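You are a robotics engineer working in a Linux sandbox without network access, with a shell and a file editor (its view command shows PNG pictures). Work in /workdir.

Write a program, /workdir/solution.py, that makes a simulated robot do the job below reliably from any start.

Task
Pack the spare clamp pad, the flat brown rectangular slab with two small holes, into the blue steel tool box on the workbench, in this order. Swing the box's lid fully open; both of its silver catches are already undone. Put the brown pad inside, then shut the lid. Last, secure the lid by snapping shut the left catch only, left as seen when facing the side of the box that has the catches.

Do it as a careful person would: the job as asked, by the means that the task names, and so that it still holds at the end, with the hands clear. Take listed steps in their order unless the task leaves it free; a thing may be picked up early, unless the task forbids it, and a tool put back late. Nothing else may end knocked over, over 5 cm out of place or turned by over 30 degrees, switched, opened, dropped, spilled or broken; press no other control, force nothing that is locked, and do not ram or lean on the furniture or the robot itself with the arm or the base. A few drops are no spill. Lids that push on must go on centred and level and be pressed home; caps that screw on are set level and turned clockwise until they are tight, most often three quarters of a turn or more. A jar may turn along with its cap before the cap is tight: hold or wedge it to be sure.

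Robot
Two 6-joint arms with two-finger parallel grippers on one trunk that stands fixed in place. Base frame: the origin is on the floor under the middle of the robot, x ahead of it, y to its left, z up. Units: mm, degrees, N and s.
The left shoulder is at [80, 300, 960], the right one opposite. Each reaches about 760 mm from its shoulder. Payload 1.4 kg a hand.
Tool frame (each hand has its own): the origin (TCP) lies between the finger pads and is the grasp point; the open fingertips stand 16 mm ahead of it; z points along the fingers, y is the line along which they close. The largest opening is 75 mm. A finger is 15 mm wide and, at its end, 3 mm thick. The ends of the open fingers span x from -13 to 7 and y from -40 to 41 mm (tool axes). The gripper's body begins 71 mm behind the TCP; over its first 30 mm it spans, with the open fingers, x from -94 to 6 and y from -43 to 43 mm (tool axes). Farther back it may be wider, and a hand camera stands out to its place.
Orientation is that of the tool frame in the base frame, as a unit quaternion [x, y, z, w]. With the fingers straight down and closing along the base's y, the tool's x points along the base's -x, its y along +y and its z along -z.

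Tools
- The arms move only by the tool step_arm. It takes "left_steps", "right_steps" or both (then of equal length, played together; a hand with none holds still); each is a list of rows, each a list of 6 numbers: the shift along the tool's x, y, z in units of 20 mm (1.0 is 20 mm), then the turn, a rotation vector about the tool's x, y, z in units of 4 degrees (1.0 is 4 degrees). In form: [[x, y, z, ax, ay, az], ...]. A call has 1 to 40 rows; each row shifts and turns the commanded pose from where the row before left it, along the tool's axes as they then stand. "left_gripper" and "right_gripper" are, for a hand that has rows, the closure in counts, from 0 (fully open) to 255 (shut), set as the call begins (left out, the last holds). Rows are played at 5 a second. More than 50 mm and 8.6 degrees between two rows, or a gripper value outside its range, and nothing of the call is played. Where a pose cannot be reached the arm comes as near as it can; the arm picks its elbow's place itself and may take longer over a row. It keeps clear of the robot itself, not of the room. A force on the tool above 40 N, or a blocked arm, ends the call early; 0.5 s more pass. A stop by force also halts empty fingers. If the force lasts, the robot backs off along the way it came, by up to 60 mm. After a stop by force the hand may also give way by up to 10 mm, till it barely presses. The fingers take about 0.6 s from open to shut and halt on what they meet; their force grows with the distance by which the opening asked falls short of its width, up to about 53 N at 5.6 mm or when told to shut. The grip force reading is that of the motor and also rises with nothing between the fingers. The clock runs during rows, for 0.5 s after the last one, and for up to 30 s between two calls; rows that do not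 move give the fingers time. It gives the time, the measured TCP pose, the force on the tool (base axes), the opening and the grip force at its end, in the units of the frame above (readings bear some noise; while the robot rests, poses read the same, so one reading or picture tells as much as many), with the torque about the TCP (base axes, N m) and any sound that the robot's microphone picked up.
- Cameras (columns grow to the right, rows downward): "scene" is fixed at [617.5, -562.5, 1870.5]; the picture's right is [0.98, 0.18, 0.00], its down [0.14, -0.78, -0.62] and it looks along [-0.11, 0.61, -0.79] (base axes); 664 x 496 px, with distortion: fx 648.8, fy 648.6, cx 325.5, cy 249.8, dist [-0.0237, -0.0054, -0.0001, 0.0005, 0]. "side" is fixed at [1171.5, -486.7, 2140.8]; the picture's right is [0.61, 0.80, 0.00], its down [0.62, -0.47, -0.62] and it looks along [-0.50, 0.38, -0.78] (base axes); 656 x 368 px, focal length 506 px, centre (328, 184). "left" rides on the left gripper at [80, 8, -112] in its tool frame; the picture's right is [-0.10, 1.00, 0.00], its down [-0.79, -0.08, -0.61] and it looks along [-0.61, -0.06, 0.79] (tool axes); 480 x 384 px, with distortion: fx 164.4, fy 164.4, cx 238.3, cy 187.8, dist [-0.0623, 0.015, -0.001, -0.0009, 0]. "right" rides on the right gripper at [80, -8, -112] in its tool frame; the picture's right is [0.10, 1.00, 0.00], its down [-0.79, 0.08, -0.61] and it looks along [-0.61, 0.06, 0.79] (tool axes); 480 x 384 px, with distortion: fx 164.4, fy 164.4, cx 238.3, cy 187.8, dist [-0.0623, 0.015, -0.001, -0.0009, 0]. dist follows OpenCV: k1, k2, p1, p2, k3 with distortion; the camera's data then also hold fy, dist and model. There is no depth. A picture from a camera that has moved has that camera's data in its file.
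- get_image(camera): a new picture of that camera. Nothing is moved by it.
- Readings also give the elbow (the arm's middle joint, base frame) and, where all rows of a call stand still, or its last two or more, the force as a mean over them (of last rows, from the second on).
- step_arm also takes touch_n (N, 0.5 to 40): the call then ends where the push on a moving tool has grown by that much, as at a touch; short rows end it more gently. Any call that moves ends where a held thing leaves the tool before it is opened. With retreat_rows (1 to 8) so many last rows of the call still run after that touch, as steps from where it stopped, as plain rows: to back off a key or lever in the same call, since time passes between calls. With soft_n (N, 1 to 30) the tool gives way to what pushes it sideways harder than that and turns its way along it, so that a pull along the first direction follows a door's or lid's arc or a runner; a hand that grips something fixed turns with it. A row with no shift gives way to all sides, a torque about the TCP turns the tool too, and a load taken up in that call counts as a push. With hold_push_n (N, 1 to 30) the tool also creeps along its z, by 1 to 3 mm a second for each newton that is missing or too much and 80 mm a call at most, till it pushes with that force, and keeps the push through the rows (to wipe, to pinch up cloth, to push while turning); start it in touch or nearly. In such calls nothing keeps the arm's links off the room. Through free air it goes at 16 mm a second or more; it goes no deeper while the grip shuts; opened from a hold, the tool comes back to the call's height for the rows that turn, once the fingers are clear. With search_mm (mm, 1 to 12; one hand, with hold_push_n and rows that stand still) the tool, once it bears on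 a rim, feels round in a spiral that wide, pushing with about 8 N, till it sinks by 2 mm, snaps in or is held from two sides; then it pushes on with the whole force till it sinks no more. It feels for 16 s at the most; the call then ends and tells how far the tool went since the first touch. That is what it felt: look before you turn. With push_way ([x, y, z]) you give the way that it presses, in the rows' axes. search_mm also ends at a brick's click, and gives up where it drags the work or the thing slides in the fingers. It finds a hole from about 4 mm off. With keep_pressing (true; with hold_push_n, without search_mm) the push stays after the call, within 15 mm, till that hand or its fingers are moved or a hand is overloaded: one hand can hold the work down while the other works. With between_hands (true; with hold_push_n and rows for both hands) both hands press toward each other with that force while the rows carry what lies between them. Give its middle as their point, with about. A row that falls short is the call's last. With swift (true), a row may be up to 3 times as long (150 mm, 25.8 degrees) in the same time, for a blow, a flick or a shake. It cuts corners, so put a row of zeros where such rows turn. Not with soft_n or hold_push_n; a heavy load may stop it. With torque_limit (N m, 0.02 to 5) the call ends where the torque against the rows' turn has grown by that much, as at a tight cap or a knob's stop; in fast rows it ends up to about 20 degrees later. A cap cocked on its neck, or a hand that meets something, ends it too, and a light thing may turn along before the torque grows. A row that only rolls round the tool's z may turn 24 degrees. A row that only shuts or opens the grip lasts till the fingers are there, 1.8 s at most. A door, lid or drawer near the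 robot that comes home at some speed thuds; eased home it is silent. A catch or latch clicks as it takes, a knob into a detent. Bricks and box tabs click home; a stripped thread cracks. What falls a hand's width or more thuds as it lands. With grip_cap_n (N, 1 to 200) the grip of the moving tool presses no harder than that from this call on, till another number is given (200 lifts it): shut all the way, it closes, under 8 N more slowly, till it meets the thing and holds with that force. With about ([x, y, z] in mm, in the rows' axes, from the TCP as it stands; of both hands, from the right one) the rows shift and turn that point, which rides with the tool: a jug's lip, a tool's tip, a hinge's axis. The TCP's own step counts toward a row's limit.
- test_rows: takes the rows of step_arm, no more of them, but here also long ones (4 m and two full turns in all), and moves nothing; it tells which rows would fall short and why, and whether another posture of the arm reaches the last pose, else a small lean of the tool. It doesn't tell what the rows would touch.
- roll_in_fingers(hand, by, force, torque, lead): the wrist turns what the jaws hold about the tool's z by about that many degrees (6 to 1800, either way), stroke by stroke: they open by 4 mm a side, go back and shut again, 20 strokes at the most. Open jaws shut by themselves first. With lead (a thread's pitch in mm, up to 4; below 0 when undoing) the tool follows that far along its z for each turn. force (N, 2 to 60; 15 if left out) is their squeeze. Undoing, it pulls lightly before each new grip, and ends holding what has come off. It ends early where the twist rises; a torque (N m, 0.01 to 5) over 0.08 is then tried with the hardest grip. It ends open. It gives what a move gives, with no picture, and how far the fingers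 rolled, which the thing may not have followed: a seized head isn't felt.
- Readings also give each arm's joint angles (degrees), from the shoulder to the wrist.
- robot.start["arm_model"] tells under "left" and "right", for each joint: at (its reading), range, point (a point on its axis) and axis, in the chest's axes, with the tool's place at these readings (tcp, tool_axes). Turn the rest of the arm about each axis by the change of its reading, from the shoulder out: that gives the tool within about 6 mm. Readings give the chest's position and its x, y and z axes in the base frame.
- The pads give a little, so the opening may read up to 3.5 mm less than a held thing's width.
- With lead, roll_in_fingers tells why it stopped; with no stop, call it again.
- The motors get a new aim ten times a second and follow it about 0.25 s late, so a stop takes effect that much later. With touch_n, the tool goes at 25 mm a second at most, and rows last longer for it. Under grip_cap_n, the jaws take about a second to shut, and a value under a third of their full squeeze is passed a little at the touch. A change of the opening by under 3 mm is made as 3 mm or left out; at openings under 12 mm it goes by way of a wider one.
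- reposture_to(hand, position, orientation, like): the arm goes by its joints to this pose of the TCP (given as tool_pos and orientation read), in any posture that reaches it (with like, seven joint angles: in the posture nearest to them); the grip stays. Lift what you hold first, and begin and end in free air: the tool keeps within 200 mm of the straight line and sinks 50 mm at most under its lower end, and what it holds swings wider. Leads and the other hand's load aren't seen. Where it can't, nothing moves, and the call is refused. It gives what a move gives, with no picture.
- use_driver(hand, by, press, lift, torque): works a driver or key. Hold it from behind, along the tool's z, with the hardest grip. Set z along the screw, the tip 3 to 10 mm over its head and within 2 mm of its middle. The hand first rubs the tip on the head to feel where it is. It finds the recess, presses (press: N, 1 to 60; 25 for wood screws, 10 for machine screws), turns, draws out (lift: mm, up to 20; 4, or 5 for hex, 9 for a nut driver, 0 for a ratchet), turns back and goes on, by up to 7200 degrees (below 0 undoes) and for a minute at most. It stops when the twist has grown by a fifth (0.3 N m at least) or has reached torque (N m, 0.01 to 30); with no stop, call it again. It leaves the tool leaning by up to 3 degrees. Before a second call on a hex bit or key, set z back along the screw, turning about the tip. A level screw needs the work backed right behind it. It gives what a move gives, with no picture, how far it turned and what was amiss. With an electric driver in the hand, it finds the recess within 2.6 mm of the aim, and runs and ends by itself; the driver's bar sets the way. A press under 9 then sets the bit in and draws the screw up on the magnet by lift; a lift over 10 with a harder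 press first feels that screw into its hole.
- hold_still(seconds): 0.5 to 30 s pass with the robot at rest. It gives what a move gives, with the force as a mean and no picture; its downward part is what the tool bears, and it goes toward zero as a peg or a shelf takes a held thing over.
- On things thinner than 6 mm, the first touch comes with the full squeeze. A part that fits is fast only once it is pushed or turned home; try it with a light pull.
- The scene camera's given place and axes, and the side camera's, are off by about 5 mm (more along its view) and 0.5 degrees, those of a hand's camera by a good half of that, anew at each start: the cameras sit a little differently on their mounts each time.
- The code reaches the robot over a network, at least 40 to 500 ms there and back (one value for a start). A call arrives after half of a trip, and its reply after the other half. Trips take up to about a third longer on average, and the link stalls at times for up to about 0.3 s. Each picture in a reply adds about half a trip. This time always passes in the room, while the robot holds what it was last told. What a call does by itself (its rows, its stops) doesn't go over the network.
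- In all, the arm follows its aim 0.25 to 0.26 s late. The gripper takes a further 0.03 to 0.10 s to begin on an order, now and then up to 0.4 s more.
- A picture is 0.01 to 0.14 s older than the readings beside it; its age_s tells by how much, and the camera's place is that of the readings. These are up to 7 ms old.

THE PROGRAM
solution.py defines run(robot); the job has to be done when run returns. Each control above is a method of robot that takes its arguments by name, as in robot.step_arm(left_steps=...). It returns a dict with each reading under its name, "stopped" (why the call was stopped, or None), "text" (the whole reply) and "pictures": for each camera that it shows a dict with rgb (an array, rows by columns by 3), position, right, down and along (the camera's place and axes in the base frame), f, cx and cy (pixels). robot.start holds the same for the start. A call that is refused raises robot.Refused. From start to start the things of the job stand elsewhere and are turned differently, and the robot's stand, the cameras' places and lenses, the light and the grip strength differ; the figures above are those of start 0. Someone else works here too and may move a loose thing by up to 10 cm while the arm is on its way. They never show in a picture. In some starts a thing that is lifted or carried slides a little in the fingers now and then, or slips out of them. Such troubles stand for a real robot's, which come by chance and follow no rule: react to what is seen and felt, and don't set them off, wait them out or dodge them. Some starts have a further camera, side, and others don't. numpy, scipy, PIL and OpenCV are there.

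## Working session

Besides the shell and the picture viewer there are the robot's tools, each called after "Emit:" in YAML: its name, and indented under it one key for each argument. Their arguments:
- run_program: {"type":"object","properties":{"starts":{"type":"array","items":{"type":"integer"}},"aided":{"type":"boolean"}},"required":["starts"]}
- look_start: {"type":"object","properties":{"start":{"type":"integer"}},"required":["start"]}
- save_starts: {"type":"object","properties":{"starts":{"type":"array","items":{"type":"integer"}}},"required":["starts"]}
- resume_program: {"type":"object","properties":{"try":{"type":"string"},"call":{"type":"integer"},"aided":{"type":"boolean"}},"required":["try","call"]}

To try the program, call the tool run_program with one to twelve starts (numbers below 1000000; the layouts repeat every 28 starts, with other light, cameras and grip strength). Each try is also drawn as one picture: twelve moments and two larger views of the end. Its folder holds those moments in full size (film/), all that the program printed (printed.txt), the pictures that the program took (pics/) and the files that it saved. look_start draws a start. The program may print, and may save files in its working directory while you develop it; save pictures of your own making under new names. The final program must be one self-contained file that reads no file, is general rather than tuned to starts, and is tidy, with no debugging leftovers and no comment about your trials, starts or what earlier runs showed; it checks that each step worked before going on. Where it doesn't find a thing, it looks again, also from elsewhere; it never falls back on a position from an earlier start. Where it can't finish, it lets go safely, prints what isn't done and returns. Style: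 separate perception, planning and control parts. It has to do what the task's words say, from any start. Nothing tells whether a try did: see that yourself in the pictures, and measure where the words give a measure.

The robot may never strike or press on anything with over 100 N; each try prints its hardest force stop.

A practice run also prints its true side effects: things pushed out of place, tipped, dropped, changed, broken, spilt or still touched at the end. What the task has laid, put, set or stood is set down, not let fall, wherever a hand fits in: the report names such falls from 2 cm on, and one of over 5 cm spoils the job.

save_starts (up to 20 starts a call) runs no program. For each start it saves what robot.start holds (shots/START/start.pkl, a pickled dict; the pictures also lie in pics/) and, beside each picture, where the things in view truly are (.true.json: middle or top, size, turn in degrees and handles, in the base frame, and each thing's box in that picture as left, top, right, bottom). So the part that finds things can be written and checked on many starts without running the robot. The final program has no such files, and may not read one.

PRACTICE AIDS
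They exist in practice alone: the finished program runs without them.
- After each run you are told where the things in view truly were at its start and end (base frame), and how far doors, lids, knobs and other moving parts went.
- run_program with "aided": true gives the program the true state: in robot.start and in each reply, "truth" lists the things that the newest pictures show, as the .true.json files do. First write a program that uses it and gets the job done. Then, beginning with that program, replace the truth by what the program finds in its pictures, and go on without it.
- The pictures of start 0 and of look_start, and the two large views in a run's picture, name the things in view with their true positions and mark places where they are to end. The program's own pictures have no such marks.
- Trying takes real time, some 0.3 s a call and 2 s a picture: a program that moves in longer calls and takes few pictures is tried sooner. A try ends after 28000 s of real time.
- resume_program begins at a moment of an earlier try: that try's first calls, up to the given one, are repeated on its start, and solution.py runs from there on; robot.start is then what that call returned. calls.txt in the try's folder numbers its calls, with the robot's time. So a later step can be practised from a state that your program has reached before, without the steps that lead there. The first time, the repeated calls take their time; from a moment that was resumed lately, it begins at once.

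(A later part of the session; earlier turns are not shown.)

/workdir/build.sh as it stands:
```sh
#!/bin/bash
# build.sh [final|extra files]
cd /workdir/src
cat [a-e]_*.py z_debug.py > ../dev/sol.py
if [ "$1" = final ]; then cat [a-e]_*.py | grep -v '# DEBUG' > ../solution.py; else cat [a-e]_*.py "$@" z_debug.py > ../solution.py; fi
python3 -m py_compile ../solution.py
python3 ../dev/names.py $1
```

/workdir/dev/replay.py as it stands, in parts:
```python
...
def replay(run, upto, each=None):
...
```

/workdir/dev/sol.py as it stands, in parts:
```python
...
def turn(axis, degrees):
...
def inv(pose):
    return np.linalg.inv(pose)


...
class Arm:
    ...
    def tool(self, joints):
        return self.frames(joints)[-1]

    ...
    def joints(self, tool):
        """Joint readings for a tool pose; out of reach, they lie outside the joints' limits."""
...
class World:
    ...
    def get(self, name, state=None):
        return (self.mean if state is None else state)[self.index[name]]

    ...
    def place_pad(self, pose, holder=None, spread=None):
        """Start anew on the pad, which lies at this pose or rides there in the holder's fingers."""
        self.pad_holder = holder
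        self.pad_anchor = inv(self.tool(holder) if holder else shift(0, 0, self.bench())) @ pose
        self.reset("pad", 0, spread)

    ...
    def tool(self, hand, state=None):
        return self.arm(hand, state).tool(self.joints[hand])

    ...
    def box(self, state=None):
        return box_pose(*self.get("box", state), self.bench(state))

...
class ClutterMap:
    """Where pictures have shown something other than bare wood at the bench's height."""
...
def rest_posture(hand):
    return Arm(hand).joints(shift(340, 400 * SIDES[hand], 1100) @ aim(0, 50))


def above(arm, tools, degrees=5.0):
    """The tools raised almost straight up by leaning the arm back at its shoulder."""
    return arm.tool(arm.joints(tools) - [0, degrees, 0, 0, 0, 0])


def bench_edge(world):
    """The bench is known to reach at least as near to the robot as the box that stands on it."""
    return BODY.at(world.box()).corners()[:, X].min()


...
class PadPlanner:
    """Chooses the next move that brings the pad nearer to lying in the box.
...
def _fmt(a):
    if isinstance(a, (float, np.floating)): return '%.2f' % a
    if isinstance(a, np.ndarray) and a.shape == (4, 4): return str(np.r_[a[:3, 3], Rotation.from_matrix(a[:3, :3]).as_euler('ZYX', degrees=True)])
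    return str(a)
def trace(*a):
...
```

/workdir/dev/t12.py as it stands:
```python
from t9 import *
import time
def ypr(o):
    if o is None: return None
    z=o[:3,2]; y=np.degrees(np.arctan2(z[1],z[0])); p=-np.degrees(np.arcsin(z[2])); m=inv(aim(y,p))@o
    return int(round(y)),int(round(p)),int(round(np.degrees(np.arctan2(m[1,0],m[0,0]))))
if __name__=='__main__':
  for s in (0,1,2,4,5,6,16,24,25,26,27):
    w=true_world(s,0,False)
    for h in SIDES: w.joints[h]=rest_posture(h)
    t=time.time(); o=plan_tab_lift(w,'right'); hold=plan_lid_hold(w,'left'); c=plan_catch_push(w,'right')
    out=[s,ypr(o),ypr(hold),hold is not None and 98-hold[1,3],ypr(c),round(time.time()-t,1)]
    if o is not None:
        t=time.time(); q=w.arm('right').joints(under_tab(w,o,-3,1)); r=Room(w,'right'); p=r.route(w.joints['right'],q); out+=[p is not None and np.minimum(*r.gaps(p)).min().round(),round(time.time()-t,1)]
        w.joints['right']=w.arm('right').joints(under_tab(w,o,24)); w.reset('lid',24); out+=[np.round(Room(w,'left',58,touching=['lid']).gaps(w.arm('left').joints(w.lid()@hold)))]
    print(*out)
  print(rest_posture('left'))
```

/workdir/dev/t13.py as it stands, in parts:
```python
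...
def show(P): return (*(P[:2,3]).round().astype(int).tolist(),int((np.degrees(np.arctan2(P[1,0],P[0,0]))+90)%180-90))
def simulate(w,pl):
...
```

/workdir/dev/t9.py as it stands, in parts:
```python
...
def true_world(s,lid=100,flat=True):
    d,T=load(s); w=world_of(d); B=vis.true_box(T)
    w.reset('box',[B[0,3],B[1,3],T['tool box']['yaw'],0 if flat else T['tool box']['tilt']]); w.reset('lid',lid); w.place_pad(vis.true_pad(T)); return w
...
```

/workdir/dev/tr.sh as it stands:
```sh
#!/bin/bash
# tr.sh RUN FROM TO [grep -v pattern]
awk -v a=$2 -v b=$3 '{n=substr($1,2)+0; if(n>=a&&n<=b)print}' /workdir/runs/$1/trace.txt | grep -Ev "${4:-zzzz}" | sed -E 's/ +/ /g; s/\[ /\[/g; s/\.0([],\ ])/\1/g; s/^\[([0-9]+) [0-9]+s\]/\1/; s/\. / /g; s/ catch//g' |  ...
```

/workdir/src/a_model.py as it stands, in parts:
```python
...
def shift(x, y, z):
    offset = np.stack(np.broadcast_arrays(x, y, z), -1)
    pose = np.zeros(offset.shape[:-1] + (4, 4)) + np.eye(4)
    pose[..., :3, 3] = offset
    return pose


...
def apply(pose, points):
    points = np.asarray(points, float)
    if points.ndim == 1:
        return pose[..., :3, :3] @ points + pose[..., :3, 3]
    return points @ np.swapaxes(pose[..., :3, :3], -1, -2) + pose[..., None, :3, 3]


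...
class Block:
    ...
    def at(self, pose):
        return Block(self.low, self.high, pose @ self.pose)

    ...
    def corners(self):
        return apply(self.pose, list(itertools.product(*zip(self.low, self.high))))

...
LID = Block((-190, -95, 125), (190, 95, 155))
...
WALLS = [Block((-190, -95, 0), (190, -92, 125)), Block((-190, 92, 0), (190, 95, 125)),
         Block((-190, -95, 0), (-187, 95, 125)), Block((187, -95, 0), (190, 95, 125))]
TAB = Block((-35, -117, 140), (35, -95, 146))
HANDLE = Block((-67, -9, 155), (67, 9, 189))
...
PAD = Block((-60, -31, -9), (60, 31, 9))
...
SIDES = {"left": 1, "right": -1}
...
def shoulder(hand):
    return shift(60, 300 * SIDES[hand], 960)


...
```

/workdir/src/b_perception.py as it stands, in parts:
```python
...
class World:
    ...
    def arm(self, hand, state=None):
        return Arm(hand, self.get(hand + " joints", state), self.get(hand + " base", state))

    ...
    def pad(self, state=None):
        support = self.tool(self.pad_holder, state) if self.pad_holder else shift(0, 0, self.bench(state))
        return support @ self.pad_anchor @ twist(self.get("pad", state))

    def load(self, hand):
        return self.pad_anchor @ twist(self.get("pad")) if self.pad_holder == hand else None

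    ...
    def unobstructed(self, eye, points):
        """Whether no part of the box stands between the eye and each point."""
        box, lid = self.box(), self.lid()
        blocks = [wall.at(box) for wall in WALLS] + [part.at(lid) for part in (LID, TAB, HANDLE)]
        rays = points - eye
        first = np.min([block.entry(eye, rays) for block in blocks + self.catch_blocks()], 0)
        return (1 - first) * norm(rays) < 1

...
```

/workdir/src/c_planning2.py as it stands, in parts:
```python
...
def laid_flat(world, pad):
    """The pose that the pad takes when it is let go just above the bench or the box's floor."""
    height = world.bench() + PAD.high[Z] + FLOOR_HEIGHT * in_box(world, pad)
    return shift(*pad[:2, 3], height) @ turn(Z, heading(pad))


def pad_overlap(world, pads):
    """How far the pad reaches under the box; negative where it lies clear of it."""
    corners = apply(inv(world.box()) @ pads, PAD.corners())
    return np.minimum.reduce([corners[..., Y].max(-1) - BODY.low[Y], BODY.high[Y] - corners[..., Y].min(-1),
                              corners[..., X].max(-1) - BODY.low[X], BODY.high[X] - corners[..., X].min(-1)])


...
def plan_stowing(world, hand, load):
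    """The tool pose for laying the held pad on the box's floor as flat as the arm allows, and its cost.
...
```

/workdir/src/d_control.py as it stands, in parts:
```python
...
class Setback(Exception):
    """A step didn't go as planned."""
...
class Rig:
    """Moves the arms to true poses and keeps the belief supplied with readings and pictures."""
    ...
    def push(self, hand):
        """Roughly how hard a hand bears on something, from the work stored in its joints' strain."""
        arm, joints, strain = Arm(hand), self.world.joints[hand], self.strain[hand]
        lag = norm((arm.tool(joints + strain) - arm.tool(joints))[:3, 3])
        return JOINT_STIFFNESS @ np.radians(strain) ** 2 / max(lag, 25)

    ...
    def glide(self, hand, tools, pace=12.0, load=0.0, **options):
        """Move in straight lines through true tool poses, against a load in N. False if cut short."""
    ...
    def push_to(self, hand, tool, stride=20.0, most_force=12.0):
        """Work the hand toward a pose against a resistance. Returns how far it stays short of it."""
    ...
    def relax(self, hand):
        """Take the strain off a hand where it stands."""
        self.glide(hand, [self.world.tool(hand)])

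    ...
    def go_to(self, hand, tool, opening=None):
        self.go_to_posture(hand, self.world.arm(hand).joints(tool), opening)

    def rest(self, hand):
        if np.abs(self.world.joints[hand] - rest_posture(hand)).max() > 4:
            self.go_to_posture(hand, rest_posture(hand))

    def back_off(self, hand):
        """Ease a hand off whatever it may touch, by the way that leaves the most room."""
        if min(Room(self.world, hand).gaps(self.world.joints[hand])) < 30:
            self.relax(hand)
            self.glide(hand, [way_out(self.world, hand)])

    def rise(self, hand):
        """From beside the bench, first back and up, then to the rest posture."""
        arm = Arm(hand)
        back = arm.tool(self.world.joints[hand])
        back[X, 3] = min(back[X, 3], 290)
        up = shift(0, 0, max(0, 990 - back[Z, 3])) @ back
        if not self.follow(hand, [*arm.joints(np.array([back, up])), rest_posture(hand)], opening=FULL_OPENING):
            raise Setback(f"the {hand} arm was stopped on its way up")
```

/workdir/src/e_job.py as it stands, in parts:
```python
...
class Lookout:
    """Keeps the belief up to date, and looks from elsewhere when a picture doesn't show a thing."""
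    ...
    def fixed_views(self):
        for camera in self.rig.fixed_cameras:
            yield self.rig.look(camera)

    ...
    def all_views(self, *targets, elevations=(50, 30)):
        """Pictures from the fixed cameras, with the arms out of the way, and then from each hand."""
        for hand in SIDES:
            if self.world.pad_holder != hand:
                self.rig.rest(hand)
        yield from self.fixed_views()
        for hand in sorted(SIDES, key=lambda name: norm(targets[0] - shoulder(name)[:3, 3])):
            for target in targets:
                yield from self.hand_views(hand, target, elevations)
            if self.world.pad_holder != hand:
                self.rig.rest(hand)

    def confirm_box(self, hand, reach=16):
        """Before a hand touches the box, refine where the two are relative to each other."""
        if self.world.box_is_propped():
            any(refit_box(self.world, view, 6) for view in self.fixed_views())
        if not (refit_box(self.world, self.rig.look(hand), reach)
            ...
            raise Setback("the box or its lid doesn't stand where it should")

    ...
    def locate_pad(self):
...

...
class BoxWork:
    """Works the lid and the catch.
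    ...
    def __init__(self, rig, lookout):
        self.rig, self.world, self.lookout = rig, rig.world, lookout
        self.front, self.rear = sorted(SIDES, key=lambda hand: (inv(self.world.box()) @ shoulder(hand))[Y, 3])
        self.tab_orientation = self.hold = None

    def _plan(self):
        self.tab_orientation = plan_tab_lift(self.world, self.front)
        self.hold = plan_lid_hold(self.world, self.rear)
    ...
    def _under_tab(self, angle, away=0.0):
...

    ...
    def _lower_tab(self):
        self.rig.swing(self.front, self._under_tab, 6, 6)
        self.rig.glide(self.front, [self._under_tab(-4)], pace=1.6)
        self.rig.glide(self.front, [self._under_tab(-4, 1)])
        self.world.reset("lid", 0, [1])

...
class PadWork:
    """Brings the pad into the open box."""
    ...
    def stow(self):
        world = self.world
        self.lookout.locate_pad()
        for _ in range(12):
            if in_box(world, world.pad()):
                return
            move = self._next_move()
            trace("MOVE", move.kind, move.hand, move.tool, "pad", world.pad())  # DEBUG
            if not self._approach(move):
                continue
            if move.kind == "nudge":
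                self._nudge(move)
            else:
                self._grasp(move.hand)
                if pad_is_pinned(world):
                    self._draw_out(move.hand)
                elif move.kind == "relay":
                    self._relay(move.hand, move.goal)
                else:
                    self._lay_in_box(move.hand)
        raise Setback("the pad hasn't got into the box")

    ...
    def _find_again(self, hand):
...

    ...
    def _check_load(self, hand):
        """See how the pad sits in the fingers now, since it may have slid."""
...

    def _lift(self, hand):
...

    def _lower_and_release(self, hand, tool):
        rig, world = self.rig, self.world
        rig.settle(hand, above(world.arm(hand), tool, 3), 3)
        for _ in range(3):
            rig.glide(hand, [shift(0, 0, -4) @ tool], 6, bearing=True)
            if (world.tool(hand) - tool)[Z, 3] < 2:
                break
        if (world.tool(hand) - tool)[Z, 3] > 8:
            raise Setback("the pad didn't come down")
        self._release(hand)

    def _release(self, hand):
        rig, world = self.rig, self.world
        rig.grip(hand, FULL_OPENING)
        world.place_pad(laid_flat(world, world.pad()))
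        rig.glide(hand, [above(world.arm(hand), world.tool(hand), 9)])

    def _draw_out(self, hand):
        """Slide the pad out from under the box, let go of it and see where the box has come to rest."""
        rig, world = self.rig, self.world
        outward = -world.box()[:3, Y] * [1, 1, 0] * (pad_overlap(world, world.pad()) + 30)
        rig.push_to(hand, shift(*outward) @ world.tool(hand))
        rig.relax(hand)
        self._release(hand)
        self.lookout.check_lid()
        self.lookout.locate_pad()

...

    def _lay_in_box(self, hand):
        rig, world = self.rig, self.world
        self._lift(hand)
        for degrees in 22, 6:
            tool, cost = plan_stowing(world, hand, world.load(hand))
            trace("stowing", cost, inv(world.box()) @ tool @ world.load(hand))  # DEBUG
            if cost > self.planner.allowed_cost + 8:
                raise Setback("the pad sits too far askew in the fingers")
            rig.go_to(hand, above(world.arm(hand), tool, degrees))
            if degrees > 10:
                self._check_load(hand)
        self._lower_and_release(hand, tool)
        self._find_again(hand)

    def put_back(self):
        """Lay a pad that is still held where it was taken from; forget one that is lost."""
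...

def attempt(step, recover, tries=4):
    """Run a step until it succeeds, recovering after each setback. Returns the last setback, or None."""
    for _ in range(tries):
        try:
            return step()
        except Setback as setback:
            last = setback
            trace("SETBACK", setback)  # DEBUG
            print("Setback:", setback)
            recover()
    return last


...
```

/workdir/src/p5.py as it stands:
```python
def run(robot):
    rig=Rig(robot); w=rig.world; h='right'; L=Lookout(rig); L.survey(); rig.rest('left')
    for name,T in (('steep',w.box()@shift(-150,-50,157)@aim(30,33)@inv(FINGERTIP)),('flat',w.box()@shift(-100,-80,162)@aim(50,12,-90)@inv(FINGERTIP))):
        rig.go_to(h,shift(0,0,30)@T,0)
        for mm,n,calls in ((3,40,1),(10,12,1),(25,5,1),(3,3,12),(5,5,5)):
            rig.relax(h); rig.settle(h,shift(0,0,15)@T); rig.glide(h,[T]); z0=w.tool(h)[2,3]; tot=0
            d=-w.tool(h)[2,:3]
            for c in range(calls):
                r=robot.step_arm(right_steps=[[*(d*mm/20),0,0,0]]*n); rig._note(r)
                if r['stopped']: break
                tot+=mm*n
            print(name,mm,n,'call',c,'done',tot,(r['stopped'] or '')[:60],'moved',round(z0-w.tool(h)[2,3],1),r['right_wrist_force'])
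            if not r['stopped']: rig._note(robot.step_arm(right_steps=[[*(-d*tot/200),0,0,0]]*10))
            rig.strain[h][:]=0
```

```bash
cd /workdir && dev/tr.sh 017_start64 45 60 'lag' | cut -c1-200;  dev/tr.sh 017_start65 97 108 'fit' | cut -c1-200; for r in 59 61 64 66 72; do grep -B6 -E "step right (2[5-9]|3[0-9]|40) .*open 0" runs/017_start$r/trace.txt | grep -E "swing|step" | tail -3 | sed -E 's/ +/ /g' | cut -c1-150; done
```

```text
45 fit right pad 143/143 chi 1.44 ok pad [607.5 -67.7 910.1 21 0 0 ]
46 step right 4 [608.1 -67.9 957.7 -159.2 43.5 -180 ] F [3.6 1.9 0.9] open 75.00
47 step right 8 [606.1 -68.3 919.5 -159.1 39.9 179.8] F [-7 -2.6 -2.1] open 75.00
48 step right 4 [606.3 -68.3 919.6 -159.2 39.9 179.7] F [-1.4 -1.6 1 ] open 61.70
49 NOTE stopped in row 9 (right hand): the held thing left the tool; the commanded pose is now the measured one ['stopped in row 9 (right hand): the h
49 step right 9 [606.2 -67.8 978.8 -159.3 45.5 179.3] F [4 1.5 1 ] open 0.00
49 SETBACK the pad has slipped out of the fingers
50 step right 21 [336.9 -398.8 1097.7 175.6 39 176.2] F [-1 1.1 -1.5] open 0.00
51 fit scene box+lid 229/252 chi 0.18 ok box [653.8 142.4 0.2 -0.1] lid 99.89 bench 900.82
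51 fit scene box+lid 80/215 chi 9.89 REJECTED box [642.5 162.1 -5.5 -0 ] lid 99.08 bench 900.67
52 pad candidate scene 601.78 -65.63 15.00 0.93
52 fit scene pad 72/72 chi 0.22 ok pad [603.5 -65.6 909.8 17.6 -0 -0 ]
52 spots 468 102
52 MOVE relay right [0 0 9 180 40 180.] pad [603.5 -65.6 909.8 17.6 -0 -0 ]
53 step right 21 [604.5 -64.7 1004.8 -163.4 48.9 178.3] F [-4.5 -2.9 -1.4] open 74.90
54 fit right pad 94/94 chi 0.05 ok pad [603.1 -65.6 909.8 17.6 -0 0 ]
55 step right 7 [601.9 -66.2 955.8 -162.8 43.3 179.5] F [-3.3 -2.2 0.4] open 74.90
56 step right 4 [604.7 -64.4 954.6 -162.5 43.7 179.6] F [-3.7 -1.8 -0.8] open 74.90
57 step right 4 [604.1 -65.8 954.7 -162.8 43.4 179.4] F [-2.9 -1.7 -1.6] open 74.90
58 fit right pad 136/139 chi 0.59 ok pad [603.4 -66.9 909.8 17.6 -0 0 ]
59 step right 4 [604.3 -66.9 955 -163 43.4 179.3] F [-1.1 -0.8 -0.9] open 74.90
60 step right 4 [604.3 -65.7 953.3 -162.7 43.6 179.3] F [3 1.7 0.6] open 74.90
97 step right 5 [643.9 -64.2 1098.9 -25.2 6.6 -91 ] F [-6.4 -3.7 -2.4] open 0.00
97 lag [25 -22 -42 35 33 4.] [19 -1 -24 -143 14 -26.]
97 swing 18.25 strain [0.4 -0.8 -0.6 -3.2 0.1 -0.2] 3.35
98 step right 5 [644.3 -63.8 1100.6 -25.2 5.4 -90.5] F [-7.3 -4.7 -3.9] open 0.00
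98 lag [25 -17 -42 35 33 -13.] [13 -10 -37 -38 -0 24.]
98 swing 18.75 strain [0.6 -0.9 -0.9 -3.6 0.1 0 ] 3.88
99 step right 4 [644.1 -62.7 1103.6 -24.8 5.8 -90.3] F [-10.1 -4.5 -5.5] open 0.00
99 lag [25 -27 -42 35 29 13.] [8 -7 2 -40 27 -47.]
99 swing 19.75 strain [0.6 -0.9 -0.9 -4 0.4 -0.4] 4.31
100 step left 4 [476.1 -10.7 1096.1 90.3 21.3 90.1] F [-0.8 1.9 0.4] open 39.40
100 lag [25 33 42 -35 33 -13.] [-13 -6 25 -8 -8 -9.]
101 step left 4 [476.3 -10.4 1096.9 90.2 20.8 90 ] F [-0.5 1.5 0.6] open 57.50
102 step left 8 [424.6 -15.6 1089.6 89.8 18 89.7] F [2.7 -4.3 -0.4] open 57.50
102 lag [25 -33 42 -35 33 -13.] [9 -21 20 59 21 38.]
103 step right 6 [644 -67.8 1097.2 -25.2 2.9 -88.4] F [1.5 0.9 1.1] open 0.00
103 lag [-25 33 42 -35 -33 -13.] [-41 32 20 207 -75 5.]
103 swing 17.50 strain [0.2 -0.7 -0.3 -2.3 -0.3 -0.2] 1.85
104 step right 6 [643.9 -74.8 1077.2 -24.8 4.7 -89.8] F [-0.2 0.3 -0.4] open 0.00
104 lag [-25 33 42 -35 -33 -0.] [9 -10 -4 44 27 1.]
104 swing 11.50 strain [0.3 -0.8 -0.4 -1.9 -0 -0.2] 1.62
105 step right 6 [643.7 -78.5 1056.7 -24.9 5.1 -90.1] F [-0.7 -0.8 -0.3] open 0.00
105 lag [-25 33 42 -35 -33 3.] [-6 3 16 -32 5 0.]
105 swing 5.75 strain [0.2 -0.8 -0.2 -2.2 0 -0.2] 1.74
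106 NOTE None ['heard: thud']
106 step right 36 [643.5 -83.2 1023.7 -24.9 5 -89.9] F [-0.2 0.1 1.3] open 0.00
106 lag [-25 33 42 -35 -33 2.] [13 -27 57 -11 24 -12.]
107 step right 8 [613.1 -123.6 1009.9 -25.1 6.3 -90.8] F [4.5 0.8 -1.3] open 0.00
107 lag [-25 -33 42 -35 -33 -13.] [15 -117 -1 -47 19 11.]
108 step left 26 [341.4 400.8 1102.2 176.5 42.1 179.4] F [4.5 2.3 4.3] open 57.50
108 lag [-3 -33 42 -35 -33 -13.] [47 10 -30 24 59 1.]
[91 231s] step left 27 [ 335.1 403. 1103. -176.9 41.7 -177.9] F [2.1 0.3 2.3] open 58.00
[92 238s] step right 28 [ 337.3 -404. 1102.9 177.5 41.8 178.2] F [ 1.7 -0.5 0.7] open 0.00
[94 246s] step right 28 [ 471.7 -113.1 970.6 150.5 5.3 89.6] F [-3.5 -0.9 1.2] open 0.00
[88 230s] step right 8 [ 562.3 -65.7 1015.5 -24.7 5.9 -91. ] F [ 3.9 1.8 -0.6] open 0.00
[89 237s] step left 26 [ 338. 400.5 1099.9 -179.3 40.5 -178.1] F [-1.3 -1.7 -2.8] open 58.00
[90 243s] step right 27 [ 339.3 -401.7 1101.7 179.1 41.6 178.9] F [ 0.5 -1.3 0.5] open 0.00
[122 326s] step left 25 [ 332.7 403.5 1101.4 -175.5 40.1 -177.9] F [-2.1 -1.5 -3. ] open 57.80
[123 332s] step right 28 [ 339.1 -400.9 1096.7 176.2 40.1 176.3] F [ 2.4 -1.2 3.2] open 0.00
[125 341s] step right 28 [466.3 -9.2 972.8 150.6 4.5 89.3] F [-4.2 -1.5 1.2] open 0.00
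[117 275s] step right 8 [ 554.1 -63.8 1013.5 -25. 6. -91. ] F [ 4.1 2.7 -2. ] open 0.00
[118 281s] step left 26 [ 328. 404.4 1101.9 177.8 40.4 178. ] F [-1.2 -0.6 0.2] open 57.90
[119 288s] step right 27 [ 335.2 -398.6 1099.1 176.5 40.5 175.4] F [ 0.2 -0.8 0.9] open 0.00
[87 206s] step right 8 [ 560.6 -119.9 1012.1 -25.1 5.6 -90.6] F [ 2.8 0.6 -1. ] open 0.00
[88 212s] step left 28 [ 337.9 401.7 1103.6 179.7 41.3 -178.6] F [-2.4 -1.6 -3.1] open 58.10
[89 219s] step right 27 [ 337.3 -399.4 1104. 175.9 40.8 177.1] F [ 1.5 -0.7 0.6] open 0.00
```

```bash
cd /workdir/dev && cat > t17.py <<'E'
from replay import *
import io,contextlib
for run in sys.argv[1:]:
    T=open(f'/workdir/runs/{run}/trace.txt').read().split('\n')
    end=int([l for l in T if 'STEP snap' in l][0][1:].split()[0])
    print(run)
    def each(i,S,rig,L):
        if end-8<=i<=end-4:
            w=rig.world; tip=(S.inv(w.box())@w.tool('right')@S.FINGERTIP)
            print(' ',i,len(L[i][1].get('right_steps',[])),S._fmt(tip),'thud' if 'thud' in L[i][2]['text'] else '')
    replay(run,end-3,each)
E
(python3 t17.py 017_start65 016_start27 017_start59 > /tmp/a.txt & python3 t17.py 017_start61 017_start72 017_start66 > /tmp/b.txt; wait; cat /tmp/a.txt /tmp/b.txt)
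```

```text
017_start65
  102 0 [ -8.6 -84.9 204.4 -24.7   5.7 -90.3] 
  103 6 [ -8.9 -90.6 197.5 -25.2   2.9 -88.4] 
  104 6 [ -9.1 -97.6 177.2 -24.8   4.7 -89.8] 
  105 6 [  -9.2 -101.3  156.7  -24.9    5.1  -90.1] 
  106 36 [  -9.5 -106.   123.7  -24.9    5.   -89.9] thud
016_start27
  100 0 [ -8.6 -84.4 204.2 -25.4   5.1 -90.3] 
  101 6 [ -8.3 -91.4 193.6 -25.1   4.  -88.7] 
  102 6 [ -8.8 -96.4 175.4 -24.9   5.  -90. ] 
  103 6 [  -9.2 -101.8  152.7  -24.8    5.2  -90.1] 
  104 24 [ -10.4 -106.8  124.2  -25.2    4.6  -90.1] thud
017_start59
  85 0 [ -9.1 -86.3 199.9 -24.9   5.7 -90.5] 
  86 6 [ -8.5 -91.3 194.3 -25.3   3.6 -88.6] 
  87 6 [ -9.3 -98.4 173.  -25.    4.9 -90.2] 
  88 6 [  -9.3 -101.   159.6  -24.7    4.5  -89.5] 
  89 37 [ -10.1 -104.4  123.   -24.9    4.6  -90. ] 
017_start61
  83 0 [ -9.  -85.1 201.6 -25.    5.6 -90.7] 
  84 6 [ -8.6 -92.  193.7 -25.1   3.9 -88.8] 
  85 6 [ -9.6 -97.7 176.6 -25.    4.6 -89.7] 
  86 6 [ -10.  -102.6  156.3  -24.7    4.8  -89.8] 
  87 37 [  -9.1 -106.4  123.2  -24.8    4.6  -90. ] 
017_start72
  82 0 [ -9.1 -84.  205.1 -25.    5.1 -90.5] 
  83 6 [ -9.3 -91.1 199.8 -24.8   3.4 -88.6] 
  84 6 [ -9.8 -97.8 181.6 -24.9   4.6 -89.7] 
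  85 6 [ -10.  -103.1  160.7  -25.     5.2  -90. ] 
  86 38 [  -8.8 -106.8  123.6  -24.9    4.8  -90.1] 
017_start66
Setback: the pad didn't come down
  112 6 [ -8.8 -90.4 200.8 -25.2   3.4 -88.3] 
  113 6 [ -9.9 -96.4 185.2 -24.7   4.4 -89.5] 
  114 6 [  -9.9 -101.4  167.6  -24.8    4.8  -89.5] 
  115 5 [ -10.2 -104.2  154.   -24.9    5.1  -90.3] 
  116 35 [  -8.2 -106.5  123.1  -25.2    5.   -90.1] 
```

```bash
cd /workdir && python3 - <<'E'
p='src/e_job.py'; s=open(p).read()
s=s.replace("[self._under_tab(-4)], pace=1.6)","[self._under_tab(-4)], pace=2)")
s=s.replace("""        for _ in range(3):
            rig.glide(hand, [shift(0, 0, -4) @ tool], 6, bearing=True)
            if (world.tool(hand) - tool)[Z, 3] < 2:
                break
        if (world.tool(hand) - tool)[Z, 3] > 8:
            raise Setback("the pad didn't come down")
        self._release(hand)

    def _release(self, hand):
        rig, world = self.rig, self.world
""","""        for _ in range(3):
            self._check_load(hand)
            if gap_under(world, world.pad()) < 2 or rig.push(hand) > 8:
                break
            rig.glide(hand, [shift(0, 0, -4 - gap_under(world, tool @ world.load(hand))) @ tool], 6, bearing=True)
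        if gap_under(world, world.pad()) > 10:
            raise Setback("the pad didn't come down")
        self._release(hand)

    def _release(self, hand):
        rig, world = self.rig, self.world
        if rig.push(hand) > 3:
            rig.relax(hand)
        trace("release", gap_under(world, world.pad()), rig.push(hand))  # DEBUG
""")
s=s.replace("""        rig.push_to(hand, shift(*outward) @ world.tool(hand))
        rig.relax(hand)
""","""        rig.push_to(hand, shift(*outward) @ world.tool(hand))
""")
s=s.replace("""    def _lay_in_box(self, hand):
        rig, world = self.rig, self.world
        self._lift(hand)
        for degrees in 22, 6:
            tool, cost = plan_stowing(world, hand, world.load(hand))
            trace("stowing", cost, inv(world.box()) @ tool @ world.load(hand))  # DEBUG
            if cost > self.planner.allowed_cost + 8:
                raise Setback("the pad sits too far askew in the fingers")
            rig.go_to(hand, above(world.arm(hand), tool, degrees))
            if degrees > 10:
                self._check_load(hand)
        self._lower_and_release(hand, tool)
        self._find_again(hand)
""","""    def _carry_over_box(self, hand, degrees):
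        \"\"\"Bring the pad above its place on the box's floor. Returns the tool pose for laying it there.\"\"\"
        world = self.world
        tool, cost = plan_stowing(world, hand, world.load(hand))
        trace("stowing", cost, inv(world.box()) @ tool @ world.load(hand))  # DEBUG
        if cost > self.planner.allowed_cost + 8:
            raise Setback("the pad sits too far askew in the fingers")
        self.rig.go_to(hand, above(world.arm(hand), tool, degrees))
        return tool

    def _lay_in_box(self, hand):
        self._lift(hand)
        self._carry_over_box(hand, 22)
        self._check_load(hand)
        self.lookout.confirm_box(hand, 10)
        self._lower_and_release(hand, self._carry_over_box(hand, 6))
        self._find_again(hand)
""")
s=s.replace("""        world = self.world
        self.lookout.locate_pad()
        for _ in range(12):""","""        world = self.world
        self.put_back()
        self.lookout.locate_pad()
        for _ in range(12):""")
i=s.index("def attempt(")
s=s[:i]+'''class Job:
    """The steps in their order, each tried anew after a setback."""

    TRIES = 5

    def __init__(self, robot):
        self.rig = Rig(robot)
        self.lookout = Lookout(self.rig)
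        self.box_work = BoxWork(self.rig, self.lookout)
        self.pad_work = PadWork(self.rig, self.lookout)

    def _recover(self):
        """Get clear of everything, with empty hands, and see how the box stands."""
        for action in self.rig.back_off_hands, self.pad_work.put_back, self.lookout.check_lid:
            try:
                action()
            except Setback as setback:
                print("While backing off:", setback)

    def _attempt(self, step):
        for _ in range(self.TRIES):
            try:
                step()
                return True
            except Setback as setback:
                trace("SETBACK", setback)  # DEBUG
                print("Setback:", setback)
                if step != self.lookout.survey:
                    self._recover()
        return False

    def carry_out(self):
        steps = {"find the tool box": self.lookout.survey,
                 "open the lid": self.box_work.open_lid,
                 "put the pad inside": self.pad_work.stow,
                 "shut the lid": self.box_work.shut_lid,
                 "snap the left catch": self.box_work.latch,
                 "take the hands away": self.rig.rest_hands}
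        for done, (name, step) in enumerate(steps.items()):
            trace("STEP", name)  # DEBUG
            if not self._attempt(step):
                print(f"Couldn't {name}. Not done:", ", ".join(list(steps)[done:]))
                return
        print("Done.")


def run(robot):
    Job(robot).carry_out()
'''
s=s.replace("""        self.front, self.rear = sorted(SIDES, key=lambda hand: (inv(self.world.box()) @ shoulder(hand))[Y, 3])
        self.tab_orientation = self.hold = None

    def _plan(self):
""","""        self.front = self.rear = self.tab_orientation = self.hold = None

    def _plan(self):
        self.front, self.rear = sorted(SIDES, key=lambda hand: (inv(self.world.box()) @ shoulder(hand))[Y, 3])
""")
s=s.replace("""        for hand in SIDES:
            if self.world.pad_holder != hand:
                self.rig.rest(hand)
        yield from self.fixed_views()""","""        self.rig.rest_hands()
        yield from self.fixed_views()""")
s=s.replace("""            if self.world.pad_holder != hand:
                self.rig.rest(hand)

    def confirm""","""            self.rig.rest_hands()

    def confirm""")
open(p,'w').write(s)

p='src/d_control.py'; s=open(p).read()
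s=s.replace("""    def back_off(self, hand):""","""    def rest_hands(self):
        for hand in SIDES:
            if self.world.pad_holder != hand:
                self.rest(hand)

    def back_off(self, hand):""")
s=s.replace("""    def rise(self, hand):""","""    def back_off_hands(self):
        for hand in SIDES:
            self.back_off(hand)

    def rise(self, hand):""")
open(p,'w').write(s)

p='src/c_planning2.py'; s=open(p).read()
s=s.replace("""def pad_overlap(""",'''def gap_under(world, pad):
    """How far the pad's lowest corner is above the bench or the box's floor."""
    return PAD.at(pad).corners()[:, Z].min() - apply(laid_flat(world, pad), PAD.low)[Z]


def pad_overlap(''',1)
open(p,'w').write(s)

p='src/b_perception.py'; s=open(p).read()
s=s.replace('''        """Whether no part of the box stands between the eye and each point."""
        box, lid = self.box(), self.lid()
        blocks = [wall.at(box) for wall in WALLS] + [part.at(lid) for part in (LID, TAB, HANDLE)]
''','''        """Whether neither the box nor a held pad stands between the eye and each point."""
        box, lid = self.box(), self.lid()
        blocks = [wall.at(box) for wall in WALLS] + [part.at(lid) for part in (LID, TAB, HANDLE)]
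        blocks += [PAD.at(self.pad())] if self.pad_holder else []
''')
if not s.startswith('\n\n'): s='\n\n'+s
open(p,'w').write(s)
p='src/a_model.py'; s=open(p).read().rstrip('\n')+'\n'; open(p,'w').write(s)
E
./build.sh; cat dev/t13.py
```

```text
from t12 import *
def show(P): return (*(P[:2,3]).round().astype(int).tolist(),int((np.degrees(np.arctan2(P[1,0],P[0,0]))+90)%180-90))
def simulate(w,pl):
    out=[]
    for k in range(6):
        m=pl.next_move()
        if m is None: out+=['NONE']; break
        out+=['>',m[0],m[1][0]]
        if m[0]!='nudge':
            g=np.argmin(np.minimum(np.abs(GRASPS-m.tool).sum((1,2)),np.abs(HALF_TURN@GRASPS-m.tool).sum((1,2)))); out+=[GRASP_PITCH[g],GRASP_ALONG[g]]
        if m[0]=='stow': break
        w.place_pad(m.goal if m[0]=='relay' else pl.expected[m.hand])
        out+=[show(w.pad())]
    return out
if __name__=='__main__':
  cache={}
  for s in map(int,sys.argv[1:]):
    w=true_world(s,100,False); t=time.time()
    for h in SIDES: w.joints[h]=rest_posture(h)
    key=tuple((w.get('box')/5).round()); c=''
    if key not in cache: cache[key]=PadPlanner(w,ClutterMap()); c=' '.join(LINES[-1].split('costs')[1].replace('.','').split())
    pl=cache[key]; pl.world=w; t1=time.time()-t
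    print(s,show(w.pad()),*simulate(w,pl),'|',c,round(t1),round(time.time()-t),flush=True)
```

```bash
cd /workdir/dev && cat > t18.py <<'E'
from t13 import *
rng=np.random.default_rng(int(sys.argv[1])); cache={}
for n in range(int(sys.argv[2])):
    s=int(rng.integers(28))
    w=true_world(s,100,False)
    w.mean[w.index['box'][3]]=0
    for h in SIDES: w.joints[h]=rest_posture(h)
    P0=w.pad()
    while True:
        a=rng.uniform(0,7); r=rng.uniform(30,100); P=shift(r*np.cos(a),r*np.sin(a),0)@P0@turn(Z,rng.uniform(-30,30))
        if pad_overlap(w,P)<-3 and P[0,3]>bench_edge(w)+20: break
    w.place_pad(P)
    key=tuple((w.get('box')/5).round())
    if key not in cache: cache[key]=PadPlanner(w,ClutterMap())
    pl=cache[key]; pl.world=w
    print(s,w.get('box')[:2],show(P),round(pad_overlap(w,P)),*simulate(w,pl),flush=True)
E
nohup python3 t18.py 0 120 > /tmp/mc0.txt 2>&1 &
```

```text
(no output)
```

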